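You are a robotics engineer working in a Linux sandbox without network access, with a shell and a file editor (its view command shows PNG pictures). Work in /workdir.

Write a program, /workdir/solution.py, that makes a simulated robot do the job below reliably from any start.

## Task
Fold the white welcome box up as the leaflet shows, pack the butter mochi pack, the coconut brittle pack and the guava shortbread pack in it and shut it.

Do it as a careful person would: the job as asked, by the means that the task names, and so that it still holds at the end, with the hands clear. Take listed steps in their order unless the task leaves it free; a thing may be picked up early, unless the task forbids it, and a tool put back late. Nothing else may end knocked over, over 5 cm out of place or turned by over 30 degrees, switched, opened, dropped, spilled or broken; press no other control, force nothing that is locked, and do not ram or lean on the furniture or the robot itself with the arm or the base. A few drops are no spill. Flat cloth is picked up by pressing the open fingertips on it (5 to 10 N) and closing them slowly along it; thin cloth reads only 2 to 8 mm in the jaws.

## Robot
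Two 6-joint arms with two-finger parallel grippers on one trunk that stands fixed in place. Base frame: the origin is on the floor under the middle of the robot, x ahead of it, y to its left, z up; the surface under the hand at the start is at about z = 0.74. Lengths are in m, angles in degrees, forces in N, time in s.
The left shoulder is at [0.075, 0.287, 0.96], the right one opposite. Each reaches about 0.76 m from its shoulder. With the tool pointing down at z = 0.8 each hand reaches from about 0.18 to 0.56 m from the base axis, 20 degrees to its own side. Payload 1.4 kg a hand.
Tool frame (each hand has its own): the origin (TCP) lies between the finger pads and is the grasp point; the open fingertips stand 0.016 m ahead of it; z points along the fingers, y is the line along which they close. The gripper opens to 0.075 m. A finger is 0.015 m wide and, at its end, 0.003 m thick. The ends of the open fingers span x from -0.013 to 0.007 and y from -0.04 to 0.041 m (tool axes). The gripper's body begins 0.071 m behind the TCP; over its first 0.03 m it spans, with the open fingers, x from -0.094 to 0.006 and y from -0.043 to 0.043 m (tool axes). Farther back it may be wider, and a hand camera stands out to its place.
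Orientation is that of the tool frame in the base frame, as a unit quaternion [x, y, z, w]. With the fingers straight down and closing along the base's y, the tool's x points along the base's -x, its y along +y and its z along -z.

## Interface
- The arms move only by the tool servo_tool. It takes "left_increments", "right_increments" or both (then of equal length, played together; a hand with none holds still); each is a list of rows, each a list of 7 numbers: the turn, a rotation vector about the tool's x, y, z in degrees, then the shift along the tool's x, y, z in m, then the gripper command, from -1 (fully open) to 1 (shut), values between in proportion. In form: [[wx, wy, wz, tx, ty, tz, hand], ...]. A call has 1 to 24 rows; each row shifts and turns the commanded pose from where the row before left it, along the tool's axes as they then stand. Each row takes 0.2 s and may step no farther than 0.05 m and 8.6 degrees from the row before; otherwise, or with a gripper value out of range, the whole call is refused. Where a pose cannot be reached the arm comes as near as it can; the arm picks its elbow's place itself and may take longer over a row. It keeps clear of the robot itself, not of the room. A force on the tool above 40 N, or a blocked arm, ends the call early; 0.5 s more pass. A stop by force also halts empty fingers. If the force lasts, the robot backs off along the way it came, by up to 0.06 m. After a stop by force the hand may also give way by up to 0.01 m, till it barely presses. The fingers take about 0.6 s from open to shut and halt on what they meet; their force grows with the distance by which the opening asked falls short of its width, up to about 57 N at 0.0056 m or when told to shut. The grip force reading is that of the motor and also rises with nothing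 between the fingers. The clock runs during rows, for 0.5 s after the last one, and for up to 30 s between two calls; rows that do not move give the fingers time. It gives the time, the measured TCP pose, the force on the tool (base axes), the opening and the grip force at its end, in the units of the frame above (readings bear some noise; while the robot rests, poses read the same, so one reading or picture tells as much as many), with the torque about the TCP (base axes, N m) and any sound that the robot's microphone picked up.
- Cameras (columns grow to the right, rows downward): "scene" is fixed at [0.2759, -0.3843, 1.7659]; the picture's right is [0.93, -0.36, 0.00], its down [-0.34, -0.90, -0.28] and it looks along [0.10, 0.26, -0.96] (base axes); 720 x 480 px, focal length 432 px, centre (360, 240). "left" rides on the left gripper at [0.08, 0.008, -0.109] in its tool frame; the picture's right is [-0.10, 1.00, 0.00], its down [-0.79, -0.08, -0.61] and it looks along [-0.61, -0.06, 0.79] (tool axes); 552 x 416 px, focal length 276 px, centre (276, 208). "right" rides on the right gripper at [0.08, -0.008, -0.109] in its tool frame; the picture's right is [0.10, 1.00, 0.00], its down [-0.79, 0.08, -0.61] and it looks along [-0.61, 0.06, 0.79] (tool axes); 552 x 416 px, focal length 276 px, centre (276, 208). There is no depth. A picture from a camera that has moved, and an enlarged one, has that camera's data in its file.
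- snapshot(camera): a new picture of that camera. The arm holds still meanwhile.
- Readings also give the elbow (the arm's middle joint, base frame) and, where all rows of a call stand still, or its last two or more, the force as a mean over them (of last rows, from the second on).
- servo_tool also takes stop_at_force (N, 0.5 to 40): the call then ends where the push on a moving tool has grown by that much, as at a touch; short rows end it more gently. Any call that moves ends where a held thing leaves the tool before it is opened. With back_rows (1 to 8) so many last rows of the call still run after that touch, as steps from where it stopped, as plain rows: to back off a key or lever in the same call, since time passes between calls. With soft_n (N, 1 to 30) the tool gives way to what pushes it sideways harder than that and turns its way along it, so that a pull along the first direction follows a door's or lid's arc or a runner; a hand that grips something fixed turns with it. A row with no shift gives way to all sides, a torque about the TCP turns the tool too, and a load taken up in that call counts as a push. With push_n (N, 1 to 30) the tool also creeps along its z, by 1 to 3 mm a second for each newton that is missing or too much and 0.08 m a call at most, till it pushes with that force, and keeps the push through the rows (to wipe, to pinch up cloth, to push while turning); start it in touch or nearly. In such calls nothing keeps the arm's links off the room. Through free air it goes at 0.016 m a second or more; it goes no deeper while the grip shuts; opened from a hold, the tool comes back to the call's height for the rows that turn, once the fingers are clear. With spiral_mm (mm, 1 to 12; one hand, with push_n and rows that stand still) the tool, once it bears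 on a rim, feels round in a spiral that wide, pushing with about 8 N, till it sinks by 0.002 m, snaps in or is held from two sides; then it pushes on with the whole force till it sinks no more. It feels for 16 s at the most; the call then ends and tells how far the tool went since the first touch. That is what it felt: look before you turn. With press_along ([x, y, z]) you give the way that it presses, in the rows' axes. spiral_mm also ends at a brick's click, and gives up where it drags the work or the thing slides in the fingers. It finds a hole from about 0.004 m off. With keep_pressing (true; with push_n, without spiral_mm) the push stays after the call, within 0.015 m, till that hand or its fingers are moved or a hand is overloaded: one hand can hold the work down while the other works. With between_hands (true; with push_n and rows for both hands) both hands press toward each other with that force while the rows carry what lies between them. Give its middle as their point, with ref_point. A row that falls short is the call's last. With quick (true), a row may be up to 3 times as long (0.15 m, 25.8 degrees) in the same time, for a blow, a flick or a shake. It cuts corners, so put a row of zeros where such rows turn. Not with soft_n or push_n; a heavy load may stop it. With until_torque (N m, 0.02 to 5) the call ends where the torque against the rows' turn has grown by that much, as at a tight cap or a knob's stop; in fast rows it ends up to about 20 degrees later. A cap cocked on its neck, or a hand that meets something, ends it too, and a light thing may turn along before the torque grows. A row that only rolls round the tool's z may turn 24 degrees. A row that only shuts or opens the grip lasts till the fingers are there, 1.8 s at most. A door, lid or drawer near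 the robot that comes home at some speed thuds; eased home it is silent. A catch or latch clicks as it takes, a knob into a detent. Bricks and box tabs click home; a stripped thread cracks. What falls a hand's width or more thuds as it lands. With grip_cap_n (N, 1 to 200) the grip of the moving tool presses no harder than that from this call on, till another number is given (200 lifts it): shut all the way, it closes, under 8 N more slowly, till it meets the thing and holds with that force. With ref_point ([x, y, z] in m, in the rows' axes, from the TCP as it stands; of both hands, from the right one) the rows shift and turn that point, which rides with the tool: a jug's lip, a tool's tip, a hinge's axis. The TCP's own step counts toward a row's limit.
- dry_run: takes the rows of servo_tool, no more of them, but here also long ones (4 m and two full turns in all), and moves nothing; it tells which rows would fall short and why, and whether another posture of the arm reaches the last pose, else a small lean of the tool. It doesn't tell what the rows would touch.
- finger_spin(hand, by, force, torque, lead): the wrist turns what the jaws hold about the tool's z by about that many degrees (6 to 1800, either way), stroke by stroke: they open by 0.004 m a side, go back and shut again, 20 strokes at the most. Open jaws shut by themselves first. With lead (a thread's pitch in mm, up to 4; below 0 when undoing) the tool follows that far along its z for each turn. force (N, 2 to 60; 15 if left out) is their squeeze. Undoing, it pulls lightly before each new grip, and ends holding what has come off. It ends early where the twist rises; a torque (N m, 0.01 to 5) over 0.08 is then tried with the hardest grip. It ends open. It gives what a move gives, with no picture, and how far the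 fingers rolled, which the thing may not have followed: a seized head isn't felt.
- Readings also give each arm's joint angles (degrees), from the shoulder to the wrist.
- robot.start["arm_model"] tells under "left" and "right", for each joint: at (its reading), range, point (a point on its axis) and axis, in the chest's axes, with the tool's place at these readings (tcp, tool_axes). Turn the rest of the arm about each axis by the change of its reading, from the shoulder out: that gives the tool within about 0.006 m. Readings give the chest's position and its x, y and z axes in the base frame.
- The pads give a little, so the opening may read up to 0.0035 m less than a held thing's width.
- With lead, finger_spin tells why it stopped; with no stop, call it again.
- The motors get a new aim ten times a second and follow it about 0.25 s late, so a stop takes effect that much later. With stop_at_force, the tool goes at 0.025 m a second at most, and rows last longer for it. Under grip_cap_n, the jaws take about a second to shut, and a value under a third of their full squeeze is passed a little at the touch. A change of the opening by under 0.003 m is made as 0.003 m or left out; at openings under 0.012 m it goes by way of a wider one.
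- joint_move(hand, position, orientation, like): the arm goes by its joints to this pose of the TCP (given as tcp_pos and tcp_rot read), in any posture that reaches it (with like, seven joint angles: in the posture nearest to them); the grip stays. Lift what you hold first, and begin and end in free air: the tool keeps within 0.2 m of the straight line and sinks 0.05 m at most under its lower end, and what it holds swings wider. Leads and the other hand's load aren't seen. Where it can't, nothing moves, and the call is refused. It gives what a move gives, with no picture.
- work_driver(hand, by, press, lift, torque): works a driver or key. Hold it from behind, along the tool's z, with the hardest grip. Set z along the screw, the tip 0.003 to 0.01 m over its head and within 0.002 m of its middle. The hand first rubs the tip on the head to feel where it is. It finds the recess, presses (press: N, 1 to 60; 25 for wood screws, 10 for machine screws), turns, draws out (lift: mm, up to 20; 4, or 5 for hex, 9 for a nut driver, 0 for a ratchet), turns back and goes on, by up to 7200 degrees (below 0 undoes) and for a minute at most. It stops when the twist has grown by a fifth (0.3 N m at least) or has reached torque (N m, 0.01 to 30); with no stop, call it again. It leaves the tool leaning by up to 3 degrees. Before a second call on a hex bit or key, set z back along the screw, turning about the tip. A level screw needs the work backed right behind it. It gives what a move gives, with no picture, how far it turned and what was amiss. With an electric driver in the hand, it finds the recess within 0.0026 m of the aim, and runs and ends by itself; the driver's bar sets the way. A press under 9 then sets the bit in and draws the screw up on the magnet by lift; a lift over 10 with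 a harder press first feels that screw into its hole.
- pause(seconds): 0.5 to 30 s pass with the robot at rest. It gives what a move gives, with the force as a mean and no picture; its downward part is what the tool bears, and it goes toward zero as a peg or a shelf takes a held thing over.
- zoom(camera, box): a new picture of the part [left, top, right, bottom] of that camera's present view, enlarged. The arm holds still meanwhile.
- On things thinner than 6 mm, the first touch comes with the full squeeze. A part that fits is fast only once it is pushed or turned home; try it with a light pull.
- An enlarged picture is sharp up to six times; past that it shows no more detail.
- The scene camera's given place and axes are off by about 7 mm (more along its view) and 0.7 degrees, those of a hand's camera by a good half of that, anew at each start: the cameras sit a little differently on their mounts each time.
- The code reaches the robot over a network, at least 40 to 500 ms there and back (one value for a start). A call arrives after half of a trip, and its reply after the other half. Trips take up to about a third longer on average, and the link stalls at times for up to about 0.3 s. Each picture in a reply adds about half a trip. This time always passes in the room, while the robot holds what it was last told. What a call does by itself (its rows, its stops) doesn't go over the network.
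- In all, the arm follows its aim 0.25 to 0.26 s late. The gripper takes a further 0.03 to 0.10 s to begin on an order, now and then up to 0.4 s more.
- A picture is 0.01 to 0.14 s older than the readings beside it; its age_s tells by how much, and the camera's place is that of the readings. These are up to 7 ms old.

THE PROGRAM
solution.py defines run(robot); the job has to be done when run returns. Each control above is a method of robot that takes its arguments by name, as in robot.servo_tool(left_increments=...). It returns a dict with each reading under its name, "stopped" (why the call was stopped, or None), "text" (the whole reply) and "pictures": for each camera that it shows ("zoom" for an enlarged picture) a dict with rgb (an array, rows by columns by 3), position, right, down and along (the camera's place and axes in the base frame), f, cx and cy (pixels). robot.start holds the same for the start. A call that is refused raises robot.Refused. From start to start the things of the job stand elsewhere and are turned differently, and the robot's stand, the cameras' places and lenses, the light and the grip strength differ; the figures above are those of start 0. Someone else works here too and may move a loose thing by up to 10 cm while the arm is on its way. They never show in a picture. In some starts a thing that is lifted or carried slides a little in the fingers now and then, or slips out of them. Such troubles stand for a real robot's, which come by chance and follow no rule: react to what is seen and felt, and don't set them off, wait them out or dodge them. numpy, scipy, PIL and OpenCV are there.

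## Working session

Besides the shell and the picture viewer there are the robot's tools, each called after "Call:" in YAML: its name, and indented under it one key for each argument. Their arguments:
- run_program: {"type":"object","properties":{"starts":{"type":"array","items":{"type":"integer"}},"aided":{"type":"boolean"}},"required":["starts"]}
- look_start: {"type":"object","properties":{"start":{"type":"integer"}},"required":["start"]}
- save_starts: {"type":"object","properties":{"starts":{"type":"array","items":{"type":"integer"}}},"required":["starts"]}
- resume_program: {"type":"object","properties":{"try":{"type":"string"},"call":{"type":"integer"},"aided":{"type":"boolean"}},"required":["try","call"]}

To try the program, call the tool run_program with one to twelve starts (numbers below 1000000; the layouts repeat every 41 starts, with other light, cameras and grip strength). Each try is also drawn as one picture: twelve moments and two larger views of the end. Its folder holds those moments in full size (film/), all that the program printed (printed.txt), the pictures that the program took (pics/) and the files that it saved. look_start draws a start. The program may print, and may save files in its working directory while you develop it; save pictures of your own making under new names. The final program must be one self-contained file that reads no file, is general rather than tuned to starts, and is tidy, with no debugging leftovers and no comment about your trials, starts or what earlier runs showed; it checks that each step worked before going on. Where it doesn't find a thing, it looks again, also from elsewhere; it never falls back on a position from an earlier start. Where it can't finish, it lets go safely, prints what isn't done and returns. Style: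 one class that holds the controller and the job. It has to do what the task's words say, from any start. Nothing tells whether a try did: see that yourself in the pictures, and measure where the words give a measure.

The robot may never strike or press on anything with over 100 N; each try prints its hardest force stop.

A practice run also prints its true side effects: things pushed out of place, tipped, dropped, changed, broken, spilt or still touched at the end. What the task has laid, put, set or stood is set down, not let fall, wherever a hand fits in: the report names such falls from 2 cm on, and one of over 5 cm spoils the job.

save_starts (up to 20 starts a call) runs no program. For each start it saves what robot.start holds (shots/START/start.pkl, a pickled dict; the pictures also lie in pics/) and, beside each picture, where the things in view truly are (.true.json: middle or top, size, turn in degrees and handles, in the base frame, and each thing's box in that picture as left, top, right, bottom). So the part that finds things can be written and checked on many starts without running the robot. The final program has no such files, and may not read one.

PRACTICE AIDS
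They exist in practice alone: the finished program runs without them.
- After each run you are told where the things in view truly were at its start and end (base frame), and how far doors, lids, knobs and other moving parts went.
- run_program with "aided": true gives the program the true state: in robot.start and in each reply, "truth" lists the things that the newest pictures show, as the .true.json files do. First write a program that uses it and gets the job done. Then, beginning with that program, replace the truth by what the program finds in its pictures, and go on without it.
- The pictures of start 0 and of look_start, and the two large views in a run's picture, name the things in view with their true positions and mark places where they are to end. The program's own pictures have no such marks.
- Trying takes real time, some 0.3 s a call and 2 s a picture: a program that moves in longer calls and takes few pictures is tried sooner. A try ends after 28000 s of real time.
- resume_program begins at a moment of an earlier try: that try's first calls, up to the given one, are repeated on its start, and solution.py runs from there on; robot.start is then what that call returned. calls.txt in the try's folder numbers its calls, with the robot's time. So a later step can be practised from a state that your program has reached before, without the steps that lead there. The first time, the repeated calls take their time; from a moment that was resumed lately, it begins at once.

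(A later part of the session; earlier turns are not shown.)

```bash
cd /workdir; cat dev/runner.py; cat dev/stub_main.py; cat dev/t_stand.py dev/t_seq.py dev/t_stat.py; sed -n 1,110p dev/eyes.py; ls runs | tail -30
```

```text
from eyes import CREASES, PANELS, HANDS, wrap
import sys, pickle, glob, os, numpy as np
np.set_printoptions(precision=1,suppress=True,linewidth=200)
class Proxy:
    def __init__(s,r): s._r=r; s.n=0; s.start=r.start; s.Refused=r.Refused; s.truth={}; s.eat(r.start); s.last=''
    def eat(s,rep):
        for t in rep.get('truth',[]): s.truth[t['name'].replace('white welcome box','').strip() or 'box']=t
        if 't' in rep: s.t=rep['t']
    def __getattr__(s,k):
        f=getattr(s._r,k)
        def g(**kw):
            s.n+=1; rep=f(**kw); s.eat(rep)
            if 't' in rep and 'right_force' in rep:
                with open('readings.txt','a') as o: print(s.n,k,rep['t'],len(kw.get('right_increments',kw.get('left_increments',[]))),*[rep[h+x] for h in ('right','left') for x in ('_tcp_pos','_joint angles','_force','_grip_width')],rep['stopped'],file=o)
            for pic in rep.get('pictures',{}).values(): s.picture=np.array(pic['rgb'],'u1')
            ex=[l for l in rep.get('text','').split('\n') if k in ('servo_tool','pause') and not l.startswith(tuple(h+x for h in ('left','right') for x in ('_',' joints allow'))+('t:','chest','stops so'))]
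            for l in ex:
                l=l.replace('hand out of reach, approached as far as the arm can','').replace('(1 is at the shoulder)','').replace('; the commanded pose is now the measured one','').replace('(the readings are from after the stop)','')
                if 'hardest press' in l: continue
                if l[-50:-30]!=s.last or 'stopped' in l or len(l)<60: print(' >>%d'%s.n,l[:100])
                s.last=l[-50:-30]
            return rep
        return g
def short(n): return ''.join(w[0] for w in n.split())
class Dev:
    verbose=True
    def note(s,*w):
        if isinstance(w[0],str) and w[0] in HANDS: print(w[1][5:9],end=' ')
        else: print('  ',*w,end='; ')
    def true(s,n): return s.robot.truth.get(n,{}).get('now',0.0)
    def trace(s,name,miss,hand='right'):
        if name is None:
            f=sys._getframe(2); c=f.f_code.co_name
            name=f.f_locals['name'] if c in('bend_over','fold_ear') else 'wall top' if c in('reach_under','roll') else 'descent' if c=='transfer' else 'lid' if c in('raise_lid','swing_lid','tuck','press_lid') else None
        if not s.verbose or name is None: return
        if name=='descent': print('%.0f'%(1000*np.linalg.norm(miss[:2])),end='/'); return
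        names={'wall top':('front wall','wall top','inner wall','right side','left side','right front ear','left front ear'),'lid':('back wall','lid','lid flap','right lid wing','left lid wing')}.get(name,(name,)+((CREASES[name][0],) if 'ear' in name else ()))
        a=','.join('%.0f'%s.true(n) for n in names)
        if miss is None: print('| rest',a,s.drift())
        elif isinstance(miss,np.ndarray): print('%s d%.0f F%.0f%s;'%(a,1000*np.linalg.norm(miss),s.force(hand)[2],s.drift()),end=' ')
        else: print('%d:%s/w%.0f/F%.0f%s%s'%(miss,a,s.width(hand),s.force(hand)[2],s.wrist(hand),s.drift()),end=' ')
        s.record(hand,name)
    def wrist(s,hand):
        q=s.joints(hand); x=s.forward(hand,q)[2][4,0]
        return '/x%de%d'%(1000*x,np.degrees(q[2])) if x>0.56 or np.degrees(q[2])<35 else ''
    def record(s,hand,name): pass
    def truepose(s):
        T=s.robot.truth; return np.r_[np.array(T['box']['centre'][:2])*1000,T['box']['yaw']%360]
    def drift(s):
        b=s.robot.truth['box']; now=np.r_[np.array(b['centre'][:2])*1000,b['yaw']%360]; d=now-getattr(s,'seen',now)
        if np.abs(d).max()<2 and hasattr(s,'seen'): return ''
        s.seen=now; return '<%d,%d,%d>'%tuple(d.round())
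    def state(s,tag=''):
        T=s.robot.truth; b=T['box']; s.drift()
        print(tag,'[%d] t%.0f'%(s.robot.n,s.robot.t),b['centre'][:2],b['yaw'],'tilt %d'%b['tilt'] if b['tilt'] else '',' '.join('%s=%.0f'%(short(n),t['now']) for n,t in sorted(T.items()) if abs(t.get('now',0))>1.5))
    cheat=False
    def trueshape(s):
        sh=s.shape.copy(); sh[:3]=s.truepose()
        for k,n in enumerate(CREASES):
            if n in s.robot.truth: sh[3+k]=s.true(n)
        return sh
    def fit(s,view,loose):
        prior=s.shape.copy(); out=super().fit(view,loose); shape,_,share=out
        if 'box' not in s.robot.truth: true=None; print('  look %.2f'%share,shape.round(),end=';')
        else:
            if s.peek or loose: s.robot.snapshot(camera='scene')
            true=s.trueshape(); d=shape-true; d[2]=wrap(d[2]); print(s.drift(),end='')
            print(' L%s%.0f(%.0f,%.0f,%.0f)'%(view.get('hand','s')[0],100*share,*d[:3]),*['%s=%.0f%+.0f'%(short(n),true[3+k],d[3+k]) for k,n in enumerate(CREASES) if abs(d[3+k])>7 and n not in loose],end=';')
        pickle.dump(dict(views=[{k:v for k,v in view.items() if k not in('light','blue','blind','rgb')}],prior=prior,loose=loose,true=true,found=shape.copy()),open('look%04d.pkl'%s.robot.n,'wb'))
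        return out
    peek=False
    def measure(s,hand,spots,ranges,*a):
        super().measure(hand,spots,ranges,*a)
        print(' M',*['%s=%.0f%+.0f'%(short(n),s.true(n),s.angle(n)-s.true(n)) for n in ranges],end=';')
    def spot_packs(s,view):
        seen=super().spot_packs(view)
        pickle.dump(dict(views=[{k:v for k,v in view.items() if k not in('light','blue','blind','rgb')}|{'raw':s.robot.picture}],truth={n:t for n,t in s.robot.truth.items() if 'pack' in n},seen=seen),open('pack%04d.pkl'%s.robot.n,'wb'))
        for n in seen:
            t=s.robot.truth.get(n); p=s.places[n]
            print(' P%s(%d,%d,%d)'%(n[0],*p[:2],p[2]%180)+('e(%d,%d,%d)'%(*(p[:2]-np.array(t['centre'][:2])*1000),(p[2]-t.get('yaw',0))%180-90) if t else ''),end='')
        return seen
    def view(s,hand):
        v=super().view(hand); v['raw']=s.robot.picture; return v
    def save(s,step):
        d={k:v for k,v in s.__dict__.items() if k!='robot'}; d['_n']=s.robot.n; d['_step']=step; d['_truth']=s.robot.truth
        pickle.dump(d,open('/workdir/ckpt/t%.1f_%s.pkl'%(s.robot.t,key(s.reading)),'wb'))
    def load(s):
        st=s.robot.start; ds=[pickle.load(open(f,'rb')) for f in sorted(glob.glob('/workdir/ckpt/t*.pkl'),key=os.path.getmtime)[::-1] if abs(float(f.split('/t')[-1].split('_')[0])-st['t'])<0.35]
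        d=min(ds,key=lambda d:round(sum(np.abs(np.subtract(d['reading'][k],st[k])).sum() for k in ('right_tcp_pos','left_tcp_pos','chest position')),3))
        s.robot.n=d.pop('_n'); step=d.pop('_step'); s.robot.truth={**d.pop('_truth'),**s.robot.truth}; s.__dict__.update(d)
        for a in s.arms.values(): a['range'][2,0]=np.radians(2)
        return step
def key(r): return '%d'%np.random.default_rng().integers(1e6)
def drive(cls,robot,until=None,first=None):
    import traceback
    out=sys.stdout; sys.stdout=open('log.txt','w',buffering=1); p=Proxy(robot); j=None; done=[]
    try:
        if robot.start['t']>0:
            j=cls.__new__(cls); j.robot=p; k=j.load(); names=[f.__name__ for f in j.steps()]
            k=names.index(first) if first else names.index(k)+1
        else: j=cls(p); k=0
        for f in j.steps()[k:]:
            f(); j.reading=p.pause(seconds=0.5); j.save(f.__name__); j.state('\n== '+f.__name__); done.append('%s@%d'%(f.__name__,p.n))
            if f.__name__==until: break
    except RuntimeError as e: print('FAIL',e); done.append('FAIL %s'%e)
    except Exception: done.append(traceback.format_exc()[-500:]); print(done[-1])
    sys.stdout=out; print(*done)
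    if 'box' in p.truth: j.state()
    return j
import sys; sys.path.insert(0,'/workdir/dev')
from box import *; from runner import *
class J(Dev,Box):
    def steps(s): return [s.get_bearings,s.fold_sides,s.square_sides,s.fold_ears,s.reach_under,s.roll_front,s.pack,s.fold_flap,s.fold_wings,s.shut]
def run(robot):
    j=drive(J,robot)
import re,sys,glob
rows=[]
for run in sys.argv[2:]:
  for d in sorted(glob.glob('/workdir/runs/%s_start*'%run)):
    t=open(d+'/log.txt').read()
    for m in re.finditer(r'(right side|left side|lid flap|left lid wing|right lid wing) \((-?\d+), (-?\d+)\) ease (\d+)(.*?) M \w+=(-?\d+)',t,flags=re.S):
        n=''.join(w[0] for w in m[1].split()); body=m[5]
        if ('slid' in body)!=(sys.argv[1]=='low'): continue
        if sys.argv[1]=='low' and '>>' not in body: continue
        body=re.sub(r' >>\d+ stopped in row \d+ \(right hand\): ([^\n]*)\n',lambda k:' !'+('F' if 'force' in k[1] else 'B' if 'block' in k[1] else 'L')+' ',body)
        toks=re.findall(r'![FBL]|-?\d+:-?\d+/w\d+/F-?\d+',body)
        first=re.search(r':(-?\d+)',toks[0])[1]
        rows.append((n,d.split('start')[1].rjust(3),'%3s,%2s e%s'%(m[2],m[3],m[4]),first+'>'+m[6],' '.join(k if k[0]=='!' else k.split('F')[1] for k in toks[1:]), 'max',max(int(re.search(r':(-?\d+)',k)[1]) for k in toks if k[0]!='!')))
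for r in sorted(rows,key=lambda r:r[0]): print(*r)
import re,sys,glob
for d in sorted(glob.glob('/workdir/runs/%s_start*'%sys.argv[1])):
    t=open(d+'/log.txt').read(); out={}
    for m in re.finditer(r'(right side|left side|lid flap|left lid wing|right lid wing) \((-?\d+), (-?\d+)\) ease(.*?) M \w+=(-?\d+)',t,flags=re.S):
        n=''.join(w[0] for w in m[1].split()); st=re.findall(r'limit at (\d+)',m[4])
        out.setdefault(n,[]).append(m[5]+('!'+max(st) if st else ''))
    print(d.split('start')[1].rjust(3),' | '.join(n+' '+','.join(v) for n,v in out.items()),'| stops',','.join(re.findall(r'limit at (\d+)',t)))
import re,sys,glob
for run in sys.argv[1:]:
  for d in sorted(glob.glob('/workdir/runs/%s_start*'%run)):
    t=open(d+'/log.txt').read()
    errs=[m[0] for m in re.finditer(r'M (?:\w+=-?\d+[+-]\d+ ?)+',t) if any(abs(int(e))>7 for e in re.findall(r'\d([+-]\d+)',m[0]))]
    w=re.search(r'== fold_wings.*',t); roll=t[t.find('== reach_under'):t.find('== roll_front')]
    print(d.split('start')[1].rjust(3),' '.join(re.findall(r'(?:lf|llw|rlw)=\d+',w[0])) if w else '', '| roll',re.findall(r' 0:\d+,(\d+,\d+),[\d,]+/(w\d+)',roll),len(re.findall(' 101:|^101:',roll,flags=re.M)),'|',' '.join(errs))
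"""Fold the welcome box, pack the three packs in it and shut it."""
import itertools

import cv2
import numpy as np
from scipy.optimize import least_squares
from scipy.spatial.transform import Rotation

HANDS = ("left", "right")
UP = np.array([0.0, 0.0, 1.0])
MM = 0.001
TABLE = 0.74
CARD = 3.0                       # thickness of the card, mm
TIP = 0.016                      # the fingertips stand this far ahead of the TCP
JOINTS = [0, 1, 3, 4, 5, 6]      # the readings that belong to real joints
STIFFNESS = np.array([350.0, 400.0, 300.0, 20.0, 22.0, 20.0])   # N m per radian

# Creases of the blank in its own frame (mm; y from the front wall to the lid):
# parent panel, a point on the crease, direction to the free edge, depth of the panel.
CREASES = {
    "right side": ("base", (86.5, 0), (1, 0), 47.5),
    "left side": ("base", (-86.5, 0), (-1, 0), 47.5),
    "right front ear": ("right side", (110, -88.3), (0, -1), 60),
    "left front ear": ("left side", (-110, -88.3), (0, -1), 60),
    "right back ear": ("right side", (110, 88.3), (0, 1), 55),
    "left back ear": ("left side", (-110, 88.3), (0, 1), 55),
    "front wall": ("base", (0, -91.5), (0, -1), 48.2),
    "wall top": ("front wall", (0, -139.7), (0, -1), 6.7),
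    "inner wall": ("wall top", (0, -146.4), (0, -1), 46),
    "back wall": ("base", (0, 91.5), (0, 1), 48.1),
    "lid": ("back wall", (0, 139.6), (0, 1), 172.7),
    "right lid wing": ("lid", (82.2, 225), (1, 0), 39.4),
    "left lid wing": ("lid", (-82.2, 225), (-1, 0), 39.4),
    "lid flap": ("lid", (0, 312.3), (0, 1), 39.4),
}
PANELS = ["base", *CREASES]

# Corners of the panels and of the slots on the blank's right half; the left half mirrors them.
CORNERS = {
    "base": [(86.5, -91.5), (86.5, 91.5)],
    "side": [(86.5, -88.3), (134, -88.3), (134, 88.3), (86.5, 88.3)],
    "front ear": [(89.5, -88.3), (89.5, -148.2), (122, -148.2), (131.8, -128.5), (131.8, -88.3)],
    "back ear": [(89.5, 88.3), (131.8, 88.3), (131.8, 123.5), (122, 143.2), (89.5, 143.2)],
    "front wall": [(86.5, -139.7), (86.5, -91.5)],
    "wall top": [(83.7, -146.4), (83.7, -139.7)],
    "inner wall": [(30.5, -192.5), (30.5, -195.5), (64.5, -195.5), (64.5, -192.5), (80.7, -192.5), (83.7, -146.4)],
    "back wall": [(86.5, 91.5), (86.5, 139.6)],
    "lid": [(82.2, 139.6), (82.2, 312.3)],
    "lid wing": [(82.2, 145.5), (90.5, 148), (99.5, 155.2), (109.5, 167.7), (121.6, 190), (121.6, 290), (82.2, 305)],
    "lid flap": [(77, 312.3), (65.7, 351.8)],
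    "slot": [(28.8, -87.7), (28.8, -82.7), (65.8, -82.7), (65.8, -87.7)],
}

# The packs: size (mm), tint (logarithm of red and of blue over green) and the share of that tint which still counts.
PACKS = {
    "butter mochi pack": ((44, 115, 22), (0.15, -0.66), 0.5),
    "coconut brittle pack": ((40, 115, 18), (-0.45, 0.05), 0.3),
    "guava shortbread pack": ((42, 115, 20), (0.43, 0.15), 0.5),
}


# -------------------------------------------------------------------- geometry

def unit(v):
    return np.asarray(v, float) / np.linalg.norm(v)


def spin(vector):
    """The rotation for a rotation vector in degrees."""
    return cv2.Rodrigues(np.radians(np.asarray(vector, float)))[0]


def spin_of(rot):
    return np.degrees(Rotation.from_matrix(rot).as_rotvec())


def turn(axis, degrees):
    return spin(unit(axis) * degrees)


def frame(z, x):
    """The orientation with this z axis and its x axis as near to x as can be."""
    z = unit(z)
    x = unit(x - z * (z @ x))
    return np.stack([x, np.cross(z, x), z], 1)


def sin(degrees):
    return np.sin(np.radians(degrees))


def cos(degrees):
    return np.cos(np.radians(degrees))


def wrap(degrees):
    return (degrees + 180) % 360 - 180


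def outline(name):
    side, _, rest = name.partition(" ")
    if side in HANDS:
        corners = np.array(CORNERS[rest], float)
        return corners if side == "right" else corners[::-1] * [-1, 1]
    half = np.array(CORNERS[name], float)
    return np.vstack([half, half[::-1] * [-1, 1]])


def chain(name):
    """The creases between the base and this panel."""
117_start36
117_start39
117_start40
117_start58
117_start73
117_start9
118_start100
118_start101
118_start102
118_start103
118_start104
118_start105
118_start106
118_start107
118_start108
118_start109
118_start110
118_start111
119_start101
119_start102
119_start104
119_start112
119_start113
119_start114
119_start142
119_start143
119_start145
119_start183
119_start186
119_start227
```

```bash
cd /workdir; python dev/t_seq.py 119; python dev/t_stat.py 119; python dev/t_stand.py low 119; python dev/t_stand.py stand 119
```

```text
101 rs 16,33,52,82 | ls 12,31,65 | lf 21,52,72 | llw 7,20,37,52,84!50,98 | rlw 22,55,95 | stops 50,43
102 rs 14,33,39,42,43,74 | ls 0,3,5!40,7,17!40,34,51,76 | lf 13,33,51,69 | llw 7,8,29,82,92!40,100 | rlw 8,29,51,88,99 | stops 40,40,41,46,41,49,41,52,45,40
104 rs 16,36,52,83 | ls 16,28,59,54!40,84 | stops 40
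112 rs 16,36,42,42,80 | ls 4,17,31,43!40,51,83 | lf 21,49,70 | llw 7,21,36,52,96 | rlw 22,54,96 | stops 40
113 rs 6,14,27,44,52,68!42 | ls 4,4!40,13,30,52,76 | lf 21,61 | llw 7,25,72,97 | rlw 7,24,42,52,91,100 | stops 42,40
114 rs 14,32,68 | ls 17,27,32,67 | lf 22,53,71 | llw 8,22,42,52,80!45,97 | rlw 18,34,50,88,99 | stops 45,43
142 rs 16,29,48,78 | ls 7,18,29,58,86 | lf 22,54,69 | llw 7,20,39,52,98 | rlw 21,39,51,90,98 | stops 
143 rs 16,33,61,83 | ls 5,19,34,66 | lf 21,51,72 | llw 21,35,83,98 | rlw 23,39,51,88,98 | stops 
145 rs 15,34,51,83 | ls 15,34,51,76 | lf 22,44,71 | llw 21,33,52,46!46,44!56,57,46!47,44!57,57,45!44,45!62,59,75!50,77!45,78!44,80!43,98 | rlw 5,24,50,62!40,92 | stops 46,40,53,56,50,44,47,45,49,53,57,54,44,40,40,56,62,51,41,50,42,45,44,41,43,43,40
183 rs 17,34,56,83 | ls 13,26,43,52,86 | lf 22,65 | llw 17,31,72,98 | rlw 24,61,98 | stops 46
186 rs 16,31!76,64 | ls 15,34,51,82 | lf 22,52,71 | llw 22,41,52,42!59,92,92!44 | rlw 9,23,37,52,67!47,96 | stops 51,76,51,44,40,59,48,54,42,44,40,47
227 rs 12,31,50,81 | ls 15,34,51,86 | lf 21,37,69 | llw 22,42,52,42!53,70!44,95 | rlw 6,25,43,51,49!45,75 | stops 43,41,53,40,44,44,45
101 llw=98 lf=64 rlw=95 | roll [('71,109', 'w9')] 1 | 
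102 llw=100 lf=69 rlw=99 | roll [('71,109', 'w9')] 1 | M rs=90-16
104  | roll [('91,70', 'w21'), ('69,111', 'w9'), ('64,116', 'w9')] 12 | 
112 llw=96 lf=69 rlw=96 | roll [('70,110', 'w9')] 1 | M bw=32-8 l=4+12
113 llw=97 lf=61 rlw=100 | roll [('70,110', 'w9')] 1 | 
114 llw=97 lf=71 rlw=99 | roll [('70,108', 'w10')] 1 | 
142 llw=98 lf=34 rlw=98 | roll [('70,108', 'w10')] 1 | M l=41+50
143 llw=98 lf=71 rlw=98 | roll [('70,110', 'w9')] 1 | M rs=84-8 M rs=84-22 M bw=32-8 l=5+11
145 llw=98 lf=57 rlw=92 | roll [('70,108', 'w10')] 1 | 
183 llw=98 lf=65 rlw=98 | roll [('70,109', 'w10')] 1 | 
186 llw=92 lf=71 rlw=96 | roll [('70,108', 'w10')] 1 | 
227 llw=95 lf=69 rlw=75 | roll [('70,110', 'w9')] 1 | M lf=37+9 M rlw=75+33 M bw=45+23 l=21+11 M bw=44+8 l=21+33 M bw=43+9 l=21+5 M l=15+77
lf 102   0, 1 e44 13>33 24 25 25 25 30 28 29 27 25 20 19 !L 3 21 21 max 65
llw 102   0, 1 e44 8>29 25 24 25 26 26 25 22 19 16 17 16 !L 3 1 max 59
llw 143   0, 1 e44 21>35 23 24 24 26 25 25 24 22 21 16 !L 4 21 21 max 70
llw 145   0,-1 e44 21>33 24 24 26 24 27 26 29 26 23 21 !L 3 22 22 21 max 67
llw 183   0, 1 e44 17>31 27 26 26 26 25 23 17 12 15 16 !L 3 18 18 max 62
ls 102   0, 1 e26 3>5 24 24 25 23 25 24 27 27 !F 9 28 25 23 23 max 15
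ls 102   0, 1 e44 7>17 24 26 25 26 26 26 20 21 !F 4 21 19 18 19 max 42
ls 104   0, 1 e44 16>28 26 26 27 28 30 30 31 32 26 22 !L 3 23 22 max 56
ls 112   0, 1 e44 31>43 28 27 25 24 21 18 16 16 16 !F 3 19 18 19 max 77
ls 113   0, 1 e26 4>4 24 22 23 23 24 25 28 28 !F 9 30 31 28 29 max 14
ls 114   0, 1 e44 17>27 22 26 24 27 26 25 25 22 19 19 !L 3 22 22 max 56
ls 114   0, 1 e44 27>32 24 24 25 24 25 26 26 26 23 20 19 !L 2 21 20 20 max 63
ls 142   0, 1 e44 18>29 27 26 26 27 26 27 26 20 18 !L 2 22 21 21 max 56
ls 143   0, 1 e44 19>34 25 24 24 24 26 26 25 24 22 20 !L 4 21 21 max 63
ls 183   0, 1 e44 13>26 27 27 28 31 27 28 27 25 22 23 !L 3 23 23 max 53
rlw 114 -12,-1 e38 18>34 24 21 25 26 27 28 30 29 27 27 22 !L 2 3 max 70
rs 186   0,-1 e44 16>31 28 24 28 26 27 29 28 22 23 20 18 !F 5 3 !F max 62
lf 101   0, 1 e44 52>72 26 28 28 29 28 29 26 26 28 26 max 124
lf 102   0, 1 e44 51>69 24 24 26 24 25 27 26 24 24 23 max 120
lf 112   0, 1 e44 49>70 27 26 26 26 26 25 24 23 23 24 max 121
lf 114   0, 1 e44 53>71 24 23 23 24 24 23 26 24 22 23 max 124
lf 142   0, 1 e44 54>69 27 28 26 24 27 28 24 27 25 26 max 120
lf 143   0, 1 e44 51>72 23 23 26 26 24 25 24 26 24 24 max 124
lf 145   0, 1 e44 44>71 24 27 25 28 27 26 24 22 24 22 max 124
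lf 186   0, 1 e44 52>71 26 27 28 27 26 27 26 25 24 24 max 123
lf 227   0, 1 e44 37>69 25 28 28 25 26 26 26 22 24 23 max 122
llw 101   0, 1 e44 52>84 27 23 22 20 19 18 20 22 !F 7 7 !F max 149
llw 101   0, 1 e44 84>98 28 25 23 19 16 17 18 17 32 34 max 169
llw 102   0, 1 e44 82>92 25 25 28 25 20 16 32 18 !F 16 15 max 160
llw 102   0, 1 e44 92>100 25 24 25 26 23 22 20 26 28 27 max 170
llw 112   0, 1 e44 52>96 25 27 23 18 14 15 17 25 24 25 max 165
llw 113   0,-1 e44 72>97 23 26 28 28 28 24 31 25 23 24 max 167
llw 114   0, 1 e44 52>80 23 26 27 24 19 19 19 23 !F 6 3 !F max 141
llw 114   0, 1 e44 80>97 24 26 27 25 22 21 22 23 25 25 max 168
llw 142   0, 1 e44 52>98 25 22 23 14 17 17 17 22 22 22 max 169
llw 143   0, 1 e44 83>98 22 26 27 25 27 18 19 20 31 31 max 168
llw 145   0, 1 e44 52>46 24 29 30 36 !F 11 28 16 14 -1 -0 max 88
llw 145   0,-1 e44 46>44 24 28 28 37 34 !F 7 !B 7 !F 3 !F 9 9 !F max 102
llw 145   0, 1 e44 57>46 24 28 28 !F 17 !F 11 33 17 10 2 3 max 79
llw 145   0,-1 e44 46>44 24 29 30 35 !F 7 !B 5 !F 7 !F 5 !F 12 11 !F max 88
llw 145   0, 1 e44 57>45 24 29 29 35 !F 10 25 27 1 -5 -3 max 87
llw 145   0,-1 e44 45>45 24 27 28 36 33 !F 5 !F 8 !F 3 !F 10 10 !F max 103
llw 145   0, 1 e44 59>75 24 28 29 !F 18 36 29 24 !B 10 !F 16 12 max 125
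llw 145   0,-1 e44 75>77 25 29 28 32 36 !F 7 36 31 !F 7 9 max 130
llw 145   0, 1 e44 77>78 24 27 28 35 38 !F 10 34 32 !F 8 10 max 126
llw 145   0, 1 e44 78>80 22 30 29 33 38 !F 12 28 32 !F 7 8 max 133
llw 145   0,-1 e44 80>98 23 27 28 34 38 36 32 27 22 23 max 168
llw 183   0, 1 e44 72>98 26 26 22 21 19 18 17 18 30 30 max 169
llw 186   0, 1 e44 52>42 25 28 28 39 !F 10 !B 7 !F 4 !F 6 !F 5 6 !F max 85
llw 186   0, 1 e44 42>92 25 29 27 31 34 26 19 28 31 31 max 158
llw 186   0, 1 e44 92>92 25 29 29 38 !F 11 33 25 26 !F 8 7 max 144
llw 227   0, 1 e44 52>42 24 28 29 34 !F 10 32 !B 6 !F 10 !F 6 6 !F max 85
llw 227   0, 1 e44 42>70 24 32 32 !F 13 23 24 26 27 !F 7 6 max 136
llw 227   0,-1 e44 70>95 22 30 27 30 37 36 31 25 23 24 max 166
ls 102   0, 1 e44 51>76 24 26 26 23 17 18 18 23 !L 5 5 max 134
ls 104   0, 1 e44 59>54 26 29 29 32 37 !F 9 35 11 21 19 max 92
ls 104   0, 1 e44 54>84 25 29 29 32 34 34 27 30 22 21 max 145
ls 112   0, 1 e44 51>83 27 25 20 17 16 17 19 20 18 16 max 144
ls 113   0, 1 e44 52>76 23 29 27 35 36 33 23 20 !L 7 6 max 137
ls 142   0, 1 e44 58>86 28 29 28 25 24 20 20 20 21 19 max 149
ls 145   0, 1 e44 51>76 25 29 28 32 33 34 30 22 !L 5 6 max 138
ls 183   0, 1 e44 52>86 27 27 25 24 21 19 21 20 21 19 max 148
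ls 186   0, 1 e44 51>82 26 29 28 34 35 26 29 25 24 24 max 140
ls 227   0, 1 e44 51>86 24 28 29 32 36 31 28 28 23 23 max 149
rlw 101  12, 1 e35 55>95 24 25 26 28 28 24 22 22 25 25 max 163
rlw 102   0,-1 e29 51>88 24 23 23 20 20 20 21 21 22 23 max 152
rlw 102   0,-1 e29 88>99 21 26 24 22 24 22 23 22 26 26 max 170
rlw 112   0,-1 e32 54>96 24 27 30 32 32 31 29 28 28 27 max 166
rlw 113   0,-1 e32 52>91 24 22 21 19 16 17 18 22 24 24 max 156
rlw 113   0,-1 e29 91>100 22 24 23 20 21 19 20 20 23 23 max 169
rlw 114   0,-1 e35 50>88 22 23 24 24 20 18 19 19 23 24 max 153
rlw 114   0, 1 e32 88>99 23 22 25 23 20 20 18 21 24 23 max 169
rlw 142   0, 1 e32 51>90 25 27 28 30 29 25 24 24 24 24 max 155
rlw 142  12, 1 e32 90>98 19 28 28 29 30 26 24 25 28 28 max 167
rlw 143   0, 1 e29 51>88 24 23 24 21 20 18 20 21 22 22 max 152
rlw 143   0, 1 e29 88>98 23 23 25 24 20 18 19 22 25 24 max 167
rlw 145   0, 1 e38 50>62 26 20 20 16 16 22 25 !F 8 28 29 max 116
rlw 145 -12,-1 e32 62>92 24 22 21 18 16 17 21 26 22 22 max 160
rlw 183   0, 1 e32 61>98 23 28 28 31 30 29 27 25 23 22 max 170
rlw 186   0,-1 e35 52>67 25 23 22 17 15 22 !F 4 !F 6 32 31 max 121
rlw 186   0, 1 e35 67>96 26 25 23 20 15 17 18 18 25 24 max 167
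rlw 227   0, 1 e35 51>49 25 21 21 16 14 17 24 !F 9 36 37 max 73
rlw 227 -12,-1 e32 49>75 23 19 21 20 20 19 24 !L 4 24 25 max 124
rs 101  24, 1 e29 52>82 23 24 25 26 26 25 25 22 25 24 max 140
rs 102  24, 1 e38 43>74 22 23 22 22 22 18 21 20 20 22 max 132
rs 104  12,-1 e44 52>83 26 23 22 19 17 16 18 18 24 20 max 144
rs 112  24, 1 e41 42>80 23 29 27 24 25 24 23 25 24 24 max 138
rs 113   0,-1 e29 52>68 25 22 23 20 18 18 20 25 !F 4 5 max 124
rs 142  24, 1 e32 48>78 22 24 24 26 23 23 21 23 23 23 max 134
rs 143  24, 1 e38 61>83 23 25 25 24 25 22 22 20 22 21 max 145
rs 145  12,-1 e44 51>83 26 22 22 18 18 17 17 18 19 18 max 143
rs 183  24, 1 e32 56>83 23 26 25 25 24 21 22 24 23 23 max 143
rs 227  12,-1 e44 50>81 26 22 23 19 16 13 16 16 20 19 max 140
```

```bash
cd /workdir; grep -n "left lid wing" runs/119_start145/log.txt | sed -n 4,6p | cut -c1-900; echo; grep -n "left lid wing" runs/119_start112/log.txt | sed -n 5,5p | cut -c1-900; awk '{print}' runs/119_start145/readings.txt | head -2; ls runs/119_start145 | grep -v look | grep -v pack | head -20
```

```text
58: Lr83(-21,-8,-1);   T2,1,2,2,1,4,6,8,10;    left lid wing (0, 1) ease 44 up 2.2; 0:52/w75/F23 0:52/w75/F24 10:61/w64/F29 18:73/w61/F30 26:88/w54/F36  >>1108 stopped in row 2 (right hand): the force on the tool passed its limit at 46 N 
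60: Lr78(-20,-6,-2);<19,-15,8> Lr85(-18,-8,-2); M rs=90-0; Lr84(-17,-12,-2);   T2,2,2,1,1,2,2,5,7,8,8;    left lid wing (0, -1) ease 44 up 0.8; 0:46/w75/F26 0:46/w75/F24 10:57/w62/F28 19:72/w57/F28 27:87/w51/F37 35:102/w44/F34  >>1162 stopped in row 2 (right hand): the force on the tool passed its limit at 40 N 
66: Lr81(-21,-9,-2);   T3,2,2,2,1,1,2,5,6,9,12;    left lid wing (0, 1) ease 44 up 2.3; 0:44/w74/F25 0:44/w74/F23 0:44/w65/F24 0:60/w56/F22 0:73/w47/F25 0:86/w38/F26 0:91/w37/F26 0:91/w36/F23    slid 0 lost 27; 99:91/w36/F25  Lr80(-19,-11,-2); Lr82(-21,-8,-2); M llw=57-1;

49: Lr87(2,11,2);   T2,2,1,1,2,2,2,2,4,6,8,11;    left lid wing (0, 1) ease 44 up 0.0; 0:52/w74/F27 0:52/w74/F25 10:63/w64/F27 18:76/w60/F23 26:89/w54/F18 33:98/w49/F14<-4,1,-2> 40:116/w38/F15<-2,1,0> 44:132/w27/F17 44:150/w18/F25 27:165/w11/F24 99:165/w11/F25  Lr84(3,10,3); Lr85(1,11,3); M llw=96+0;
1 servo_tool 3.0 11 [0.3598, -0.1637, 0.9521] [21.5, 21.4, 0.0, 85.4, 72.8, 89.7, 21.3] [1.2, 0.0, 0.2] 0.075 [0.251, 0.4201, 0.973] [-31.1, -1.1, 0.0, 107.2, 73.3, 90.2, -4.8] [3.4, 2.3, 1.4] 0.075 None
2 servo_tool 6.9 15 [0.2504, -0.4223, 0.9729] [-31.7, -1.2, 0.0, 107.3, 73.1, 90.1, -5.0] [3.1, -1.7, 1.4] 0.075 [0.2509, 0.42, 0.973] [-31.1, -1.1, 0.0, 107.3, 73.3, 90.2, -4.8] [1.7, 1.5, 0.8] 0.075 None
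calls.txt
film
film.png
log.txt
pics
printed.txt
readings.txt
solution.py
```

```bash
cd /workdir; awk '$1>=1100 && $1<=1116' runs/119_start145/readings.txt | cut -c1-135; echo;  awk '$1>=1156 && $1<=1168' runs/119_start145/readings.txt | cut -c1-135; sed -n 58,59p runs/119_start145/log.txt | cut -c1-1200;  sed -n 60,65p runs/119_start145/log.txt | cut -c1-600
```

```text
1100 servo_tool 1780.8 1 [0.4857, -0.2885, 0.7614] [7.2, 44.3, 0.0, 95.2, 35.3, 89.6, -81.0] [-2.3, -0.5, 5.8] 0.075 [0.2605, 0.4379, 0
1101 servo_tool 1781.8 1 [0.4858, -0.2886, 0.7609] [7.2, 44.4, 0.0, 95.2, 35.3, 89.6, -81.0] [-2.3, 0.5, 7.7] 0.075 [0.2605, 0.4379, 0.
1102 servo_tool 1782.9 1 [0.4857, -0.2888, 0.7605] [7.2, 44.4, 0.0, 95.2, 35.3, 89.7, -81.0] [-2.5, 0.8, 9.6] 0.075 [0.2605, 0.4379, 0.
1103 servo_tool 1784.4 4 [0.4839, -0.2884, 0.7574] [7.4, 45.0, 0.0, 95.0, 35.5, 89.7, -81.0] [1.9, 1.4, 22.9] 0.0749 [0.2605, 0.4379, 0
1104 servo_tool 1785.4 1 [0.483, -0.2885, 0.7566] [7.3, 45.0, 0.0, 95.2, 35.5, 89.7, -81.0] [1.3, 1.9, 24.3] 0.0747 [0.2605, 0.4379, 0.
1105 servo_tool 1786.6 2 [0.4714, -0.2881, 0.7637] [8.2, 36.5, 0.0, 111.1, 18.6, 91.2, -80.2] [2.7, 3.9, 29.1] 0.064 [0.2605, 0.4379, 0
1106 servo_tool 1787.8 2 [0.463, -0.2877, 0.7672] [9.3, 31.8, 0.0, 121.7, 5.4, 93.3, -79.6] [0.4, 3.4, 29.7] 0.0606 [0.2604, 0.4379, 0.
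1107 servo_tool 1789.0 2 [0.4542, -0.2869, 0.77] [10.6, 28.7, 0.0, 131.7, -8.7, 95.7, -79.2] [-0.1, 7.0, 36.3] 0.0538 [0.2605, 0.4379, 
1108 servo_tool 1790.1 2 [0.465, -0.2879, 0.7824] [10.9, 27.6, 0.0, 134.2, -15.9, 97.6, -79.5] [-4.0, 0.7, 10.8] 0.0481 [0.2605, 0.4379
1109 servo_tool 1791.9 5 [0.4377, -0.2832, 0.7715] [13.4, 30.3, 0.0, 148.3, -41.7, 99.8, -79.9] [12.6, 0.9, 27.5] 0.0382 [0.2605, 0.437
1110 servo_tool 1793.7 2 [0.4522, -0.2856, 0.7877] [14.1, 33.7, 0.0, 150.2, -56.1, 103.7, -81.3] [-3.9, 0.8, 15.9] 0.0306 [0.2605, 0.43
1111 servo_tool 1794.8 2 [0.4484, -0.285, 0.7786] [14.2, 35.7, 0.0, 150.5, -57.7, 103.2, -81.6] [-4.7, 2.1, 14.5] 0.0184 [0.2605, 0.437
1112 servo_tool 1796.6 2 [0.4372, -0.2775, 0.7755] [12.8, 25.3, 0.0, 141.3, -20.9, 96.4, -78.5] [1.6, 0.2, -1.0] 0.0112 [0.2605, 0.4379
1113 pause 1800.4 0 [0.4373, -0.2775, 0.7754] [12.8, 25.3, 0.0, 141.3, -20.9, 96.4, -78.5] [-0.4, 0.0, -0.3] 0.0112 [0.2605, 0.438, 0.9
1114 servo_tool 1803.4 11 [0.494, -0.2743, 0.8316] [11.8, 22.0, 0.0, 134.4, -20.8, 97.0, -80.2] [-0.5, 0.7, -3.6] 0.075 [0.2605, 0.438,
1115 servo_tool 1805.9 8 [0.5134, -0.2612, 0.9457] [13.9, 8.7, 0.0, 138.7, -32.7, 99.8, -82.9] [2.6, 0.0, -2.7] 0.075 [0.2605, 0.4379, 
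1116 servo_tool 1809.7 15 [0.4939, -0.317, 0.9628] [3.6, 32.4, 0.0, 66.9, 75.2, 90.1, -85.0] [-6.2, 0.8, -1.9] 0.075 [0.2605, 0.438, 0.

1156 servo_tool 1867.1 4 [0.5109, -0.3033, 0.7569] [-6.3, 49.7, 0.0, 86.2, 39.2, 89.2, 81.0] [4.5, -1.0, 26.0] 0.0747 [0.2605, 0.4379, 
1157 servo_tool 1868.1 1 [0.512, -0.3029, 0.7572] [-6.2, 50.1, 0.0, 85.4, 39.9, 89.3, 81.1] [1.2, -2.5, 24.1] 0.0747 [0.2605, 0.4379, 0
1158 servo_tool 1869.3 2 [0.4985, -0.3036, 0.7642] [-7.0, 40.3, 0.0, 104.3, 20.6, 87.8, 80.5] [2.0, -1.6, 27.5] 0.0619 [0.2605, 0.438, 
1159 servo_tool 1870.5 2 [0.4897, -0.3037, 0.7666] [-7.5, 35.3, 0.0, 116.2, 6.0, 86.8, 80.3] [-0.1, -0.9, 28.2] 0.0574 [0.2605, 0.4379,
1160 servo_tool 1871.7 2 [0.4809, -0.3039, 0.769] [-8.5, 32.2, 0.0, 126.7, -9.2, 84.7, 80.1] [-1.9, -3.3, 37.2] 0.0515 [0.2605, 0.438, 
1161 servo_tool 1872.9 2 [0.4716, -0.3035, 0.7703] [-9.1, 31.3, 0.0, 136.5, -26.1, 83.6, 80.1] [-0.2, -3.5, 34.2] 0.0443 [0.2605, 0.437
1162 servo_tool 1874.2 2 [0.4809, -0.3045, 0.7841] [-9.5, 31.9, 0.0, 140.6, -39.2, 82.3, 80.9] [-2.4, -1.5, 7.0] 0.0382 [0.2604, 0.4381
1163 servo_tool 1876.4 5 [0.4754, -0.304, 0.7904] [-10.1, 34.0, 0.0, 145.9, -53.0, 80.9, 83.0] [-1.3, -0.2, 6.7] 0.0255 [0.2605, 0.438,
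1164 servo_tool 1878.3 5 [0.4751, -0.3053, 0.7923] [-10.6, 35.0, 0.0, 146.8, -56.4, 80.2, 83.3] [-0.4, 0.1, 3.3] 0.0161 [0.2605, 0.438,
1165 servo_tool 1880.2 6 [0.4642, -0.3042, 0.773] [-10.1, 30.4, 0.0, 138.9, -28.2, 81.7, 81.3] [-3.8, -1.2, 9.0] 0.0099 [0.2605, 0.4381
1166 pause 1884.0 0 [0.4643, -0.3045, 0.7729] [-10.1, 30.4, 0.0, 138.8, -27.9, 81.8, 81.3] [-4.0, -0.4, 9.0] 0.0099 [0.2606, 0.438, 0.9
1167 servo_tool 1885.6 12 [0.4747, -0.3023, 0.7757] [-9.9, 30.8, 0.0, 134.5, -22.4, 81.0, 80.8] [-4.0, -0.9, 15.0] 0.023 [0.2606, 0.438
1168 servo_tool 1888.0 6 [0.4775, -0.3035, 0.792] [-9.8, 27.6, 0.0, 134.5, -19.9, 81.5, 81.4] [1.5, -0.7, 1.0] 0.0743 [0.2606, 0.4382, 
 Lr83(-21,-8,-1);   T2,1,2,2,1,4,6,8,10;    left lid wing (0, 1) ease 44 up 2.2; 0:52/w75/F23 0:52/w75/F24 10:61/w64/F29 18:73/w61/F30 26:88/w54/F36  >>1108 stopped in row 2 (right hand): the force on the tool passed its limit at 46 N 
33:60/w48/F11<-5,1,-3> 40:66/w38/F28<-5,4,-3> 44:55/w31/F16<-1,-2,2> 44:46/w18/F14<-2,-1,1> 27:46/w11/F-1 99:46/w11/F-0  Lr81(-18,-10,-2); Lr83(-21,-9,-1); M llw=46+0;
 Lr78(-20,-6,-2);<19,-15,8> Lr85(-18,-8,-2); M rs=90-0; Lr84(-17,-12,-2);   T2,2,2,1,1,2,2,5,7,8,8;    left lid wing (0, -1) ease 44 up 0.8; 0:46/w75/F26 0:46/w75/F24 10:57/w62/F28 19:72/w57/F28 27:87/w51/F37 35:102/w44/F34  >>1162 stopped in row 2 (right hand): the force on the tool passed its limit at 40 N 
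43:57/w38/F7<-6,5,-5>  >>1163 stopped in row 5 (right hand): the arm was blocked (hand on something outside)
44:57/w25/F7<-3,2,0>  >>1164 stopped in row 5 (right hand): the force on the tool passed its limit at 53 N 
44:50/w16/F3  >>1165 stopped in row 6 (right hand): the force on the tool passed its limit at 56 N 
29:44/w10/F9 99:44/w10/F9  >>1167 stopped in row 4 (right hand): the force on the tool passed its limit at 50 N 
<-3,4,-2> Lr81(-18,-11,-2); Lr84(-20,-10,-1); M llw=44-2;
```

```bash
cd /workdir; grep -n "" runs/119_start112/calls.txt | sed -n 1,3p | cut -c1-200; grep "==" runs/119_start112/log.txt | cut -c1-160
```

```text
1:1 2.5 s servo_tool
2:2 6.2 s servo_tool
3:3 6.3 s zoom
== get_bearings [44] t140 [0.392, -0.216] 176.0  
== fold_sides [522] t782 [0.379, -0.224] 178.0  lbe=-2 lfe=-2 ls=83 rs=80
== square_sides [634] t936 [0.397, -0.217] 177.0  lbe=-40 lfe=-40 ls=94 rbe=-43 rfe=-43 rs=95
== fold_ears [745] t1083 [0.397, -0.217] 177.0  lbe=90 lfe=86 ls=80 rbe=91 rfe=86 rs=87
== reach_under [772] t1126 [0.395, -0.221] 177.0  fw=36 lbe=90 lfe=86 ls=80 rbe=90 rfe=86 rs=89
== roll_front [848] t1220 [0.394, -0.219] 177.0  fw=89 iw=86 lbe=90 lfe=90 ls=90 rbe=90 rfe=90 rs=90 wt=93
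== pack [964] t1402 [0.418, -0.212] 178.0  fw=89 iw=86 lbe=90 lfe=90 ls=90 rbe=90 rfe=90 rs=90 wt=93
== fold_flap [1087] t1569 [0.405, -0.094] 177.0  fw=89 iw=86 lbe=90 lfe=90 ls=90 lf=70 rbe=90 rfe=90 rs=90 wt=93
== fold_wings [1405] t1982 [0.436, -0.095] 176.0  fw=89 iw=86 lbe=90 lfe=90 llw=96 ls=90 lf=69 rbe=90 rfe=90 rlw=96 rs=90 wt=93
== shut [1497] t2136 [0.438, -0.095] 176.0  bw=87 fw=89 iw=86 lbe=89 lfe=90 llw=95 ls=90 l=92 lf=87 rbe=90 rfe=90 rlw=90 rs=90 wt=93
```

```bash
cd /workdir; grep -n "right side (" runs/119_start186/log.txt | sed -n 2,2p | cut -c1-900; sed -n 5,8p runs/119_start186/log.txt | cut -c1-400; n=$(grep -o ">>[0-9]* stopped" runs/119_start186/log.txt | head -1 | tr -dc 0-9); awk -v n=$n '$1>=n-13 && $1<=n+4' runs/119_start186/readings.txt | cut -c1-135; echo; for s in 104 145 227; do grep -n "right side (" runs/119_start$s/log.txt | sed -n 2,3p | cut -c1-500; done
```

```text
7: Lr90(-21,-8,-2);   T2,2,3,6,7,8,10;    right side (0, -1) ease 44 up 2.8; 0:16/w75/F28 0:16/w75/F28 0:16/w67/F24 0:18/w66/F28    slid 0 lost -1; 4:25/w66/F26 9:32/w64/F27 14:40/w63/F29 19:47/w61/F28 24:53/w55/F22 29:55/w50/F23<2,-1,0> 34:60/w48/F20 39:62/w45/F18<3,-1,-1>  >>157 stopped in row 1 (right hand): the force on the tool passed its limit at 51 N 
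== get_bearings [53] t146 [0.369, -0.179] 158.0  
 Pb(265,97,170)e(-19,-4,-1) Pg(496,82,1)e(-19,-9,-1) Pc(486,166,171)e(-17,-9,0)   row -0.18493333427844477;  Lr88(-23,-6,-2);   T1,2,3,2,5,8;    5/19;    2/10;    2/12;    10/10;    9/16;    8/15;    9/16;    10/15;    10/17; 0:0/w75/F17<56,3,4>  Lr87(-21,-8,-1); Lr88(-22,-8,-2);   T2,2,2,2,4,4,7,10;    5/20;    10/13;    7/14;    9/13; 0:0/w75/F13<19,1,0>  Lr88(-22,-9,-2); Lr89(-21,-7,-2);   T3,2
 Lr90(-21,-8,-2);   T2,2,3,6,7,8,10;    right side (0, -1) ease 44 up 2.8; 0:16/w75/F28 0:16/w75/F28 0:16/w67/F24 0:18/w66/F28    slid 0 lost -1; 4:25/w66/F26 9:32/w64/F27 14:40/w63/F29 19:47/w61/F28 24:53/w55/F22 29:55/w50/F23<2,-1,0> 34:60/w48/F20 39:62/w45/F18<3,-1,-1>  >>157 stopped in row 1 (right hand): the force on the tool passed its limit at 51 N 
44:60/w41/F5<19,-2,-3> 99:31/w42/F3  >>159 stopped in row 3 (right hand): the force on the tool passed its limit at 76 N 
144 servo_tool 272.9 1 [0.341, -0.1267, 0.759] [36.4, 33.4, 0.0, 115.6, 26.0, 90.2, -37.4] [-4.0, -0.9, 10.1] 0.0748 [0.2557, 0.4323, 0
145 servo_tool 274.6 4 [0.3354, -0.1293, 0.7543] [36.4, 33.7, 0.0, 116.6, 25.5, 89.7, -37.5] [-2.1, 5.2, 28.0] 0.0748 [0.2556, 0.4323, 
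146 servo_tool 275.6 1 [0.3358, -0.1286, 0.7553] [36.4, 33.5, 0.0, 116.5, 25.6, 89.7, -37.5] [-2.2, 4.3, 27.5] 0.0748 [0.2557, 0.4323, 
147 servo_tool 276.8 2 [0.339, -0.1297, 0.7558] [36.3, 33.5, 0.0, 116.5, 25.2, 90.3, -38.0] [-0.1, 2.0, 23.7] 0.0668 [0.2556, 0.4323, 0
148 servo_tool 277.9 2 [0.3403, -0.1304, 0.7562] [35.7, 33.8, 0.0, 115.8, 26.0, 89.5, -38.5] [-1.5, 4.4, 27.5] 0.0664 [0.2557, 0.4323, 
149 servo_tool 279.1 1 [0.3444, -0.1318, 0.7581] [33.6, 35.7, 0.0, 111.6, 31.2, 86.2, -40.8] [-0.8, 5.6, 25.7] 0.0655 [0.2557, 0.4323, 
150 servo_tool 280.1 1 [0.3482, -0.1331, 0.7599] [31.5, 37.7, 0.0, 107.5, 36.1, 82.6, -43.2] [-3.4, 3.6, 26.7] 0.0644 [0.2556, 0.4323, 
151 servo_tool 281.6 1 [0.3515, -0.1355, 0.7607] [29.4, 40.2, 0.0, 103.2, 41.2, 79.3, -45.6] [-3.3, 4.7, 29.1] 0.0631 [0.2556, 0.4323, 
152 servo_tool 283.1 1 [0.3552, -0.1367, 0.7616] [27.7, 43.8, 0.0, 97.3, 47.7, 76.4, -48.2] [-4.0, 3.0, 27.8] 0.0606 [0.2557, 0.4323, 0
153 servo_tool 284.6 1 [0.3556, -0.1382, 0.7618] [25.9, 47.6, 0.0, 91.7, 54.1, 72.8, -50.6] [-1.5, 3.6, 21.6] 0.0547 [0.2556, 0.4323, 0
154 servo_tool 285.6 1 [0.3562, -0.1396, 0.7601] [24.4, 51.5, 0.0, 86.5, 59.8, 70.1, -53.0] [-6.2, 1.2, 23.4] 0.0503 [0.2556, 0.4323, 0
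155 servo_tool 287.1 1 [0.358, -0.1413, 0.7595] [23.1, 56.2, 0.0, 79.8, 66.8, 67.7, -55.8] [-8.1, -0.1, 19.8] 0.0482 [0.2557, 0.4323, 0
156 servo_tool 288.6 1 [0.3595, -0.1428, 0.7577] [21.8, 61.4, 0.0, 72.5, 74.1, 65.5, -58.6] [-11.0, 0.9, 17.9] 0.0449 [0.2557, 0.4323, 
157 servo_tool 289.9 1 [0.374, -0.1353, 0.7627] [20.8, 65.7, 0.0, 63.4, 79.8, 63.1, -57.3] [2.9, 2.4, 4.9] 0.0414 [0.2558, 0.4324, 0.97
158 pause 294.6 0 [0.3763, -0.1371, 0.7613] [20.7, 65.7, 0.0, 63.5, 79.4, 63.6, -58.5] [1.3, 0.8, 2.7] 0.0419 [0.2557, 0.4324, 0.9722] 
159 servo_tool 297.0 11 [0.4466, -0.1009, 0.766] [18.5, 71.8, 0.0, 45.9, 76.4, 56.4, -45.9] [1.1, 3.0, 5.8] 0.0407 [0.2555, 0.4322, 0.9
160 servo_tool 299.2 6 [0.3811, -0.1355, 0.7785] [20.5, 63.1, 0.0, 63.7, 80.1, 63.2, -57.2] [-4.0, -0.8, -1.4] 0.075 [0.2556, 0.4323, 0
161 servo_tool 303.0 15 [0.3264, -0.2161, 0.9637] [24.0, 3.9, 0.0, 103.9, 68.5, 89.2, -50.6] [3.7, 0.5, 0.7] 0.075 [0.2556, 0.4323, 0.9

7: Lr88(-22,-8,-2);   T4,2,2,5,9,10;    right side (12, -1) ease 44 up 5.2; 0:16/w75/F27 0:16/w75/F26 0:16/w66/F26 0:17/w64/F26 0:17/w64/F27    slid -0 lost 1; 4:24/w64/F27 9:31/w63/F28 14:38/w61/F28 19:45/w59/F27 24:49/w51/F23 29:54/w49/F20 34:59/w47/F21 39:61/w44/F19<2,-1,0> 44:65/w42/F21<3,-1,-1> 99:65/w42/F20  Lr83(-19,-7,-1); Lr82(-20,-10,-1); M rs=36-4;
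8: Lr84(-21,-7,-1);   T3,2,2,5,7,9;    right side (12, -1) ease 44 up 5.2; 0:36/w75/F26 0:36/w75/F27 0:36/w66/F26<-2,0,0> 0:42/w58/F25 0:54/w50/F24 0:65/w42/F24 0:76/w33/F26 0:86/w25/F24 0:90/w24/F27 0:90/w24/F25    slid -1 lost 40; 99:90/w24/F26  Lr81(-21,-9,-1); Lr82(-20,-10,-1); M rs=52+0;
7: Lr88(-23,-9,-2);   T3,2,2,3,6,7,10;    right side (0, -1) ease 44 up 3.1; 0:15/w75/F27 0:15/w75/F25 0:15/w66/F24<-2,0,0> 0:17/w64/F24 0:17/w64/F26    slid -0 lost 2; 4:24/w63/F28 9:31/w62/F28 14:38/w61/F29 19:45/w56/F25 24:48/w50/F21 29:52/w48/F20 34:56/w46/F18<2,-1,0> 39:58/w44/F19<3,-2,-1> 44:63/w43/F20<3,-1,0> 99:63/w43/F20  Lr81(-22,-9,-2); Lr83(-21,-10,-2); M rs=34-4;
8: Lr84(-23,-9,-2);   T2,1,2,2,6,7,8,11;    right side (0, -1) ease 44 up 3.1; 0:34/w75/F27 0:34/w75/F27 0:34/w66/F23 0:42/w56/F22 0:54/w48/F24 0:66/w39/F24 0:77/w30/F24 0:87/w22/F24 0:89/w22/F24    slid -1 lost 42; 99:91/w21/F24 <1,-2,0> Lr81(-23,-9,-2); Lr82(-22,-9,-2); M rs=51+1;
11: Lr89(-23,-8,-1);   T2,2,2,3,6,7,10;    right side (0, -1) ease 44 up 3.2; 0:12/w75/F26 0:12/w75/F25 0:12/w66/F24 0:14/w64/F26 0:14/w64/F25    slid 0 lost 1; 4:21/w64/F27 9:28/w63/F28 14:35/w62/F28 19:41/w57/F24 24:44/w51/F23 29:49/w48/F23<1,-2,0> 34:52/w46/F20<2,-1,0> 39:54/w44/F22<2,-1,0> 44:59/w43/F20 99:59/w43/F20  Lr85(-21,-7,-2); Lr84(-21,-9,-2); M rs=31-3;
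12: Lr88(-22,-8,-2);   T2,2,3,2,1,5,7,10;    right side (0, -1) ease 44 up 2.5; 0:31/w75/F27 0:31/w75/F26 0:31/w66/F25 0:43/w56/F25 0:56/w47/F25 0:68/w38/F25 0:80/w29/F25 0:88/w23/F25 0:89/w23/F25    slid -0 lost 41; 99:89/w23/F25  Lr84(-23,-8,-2); Lr83(-21,-10,-2); M rs=50-0;
```

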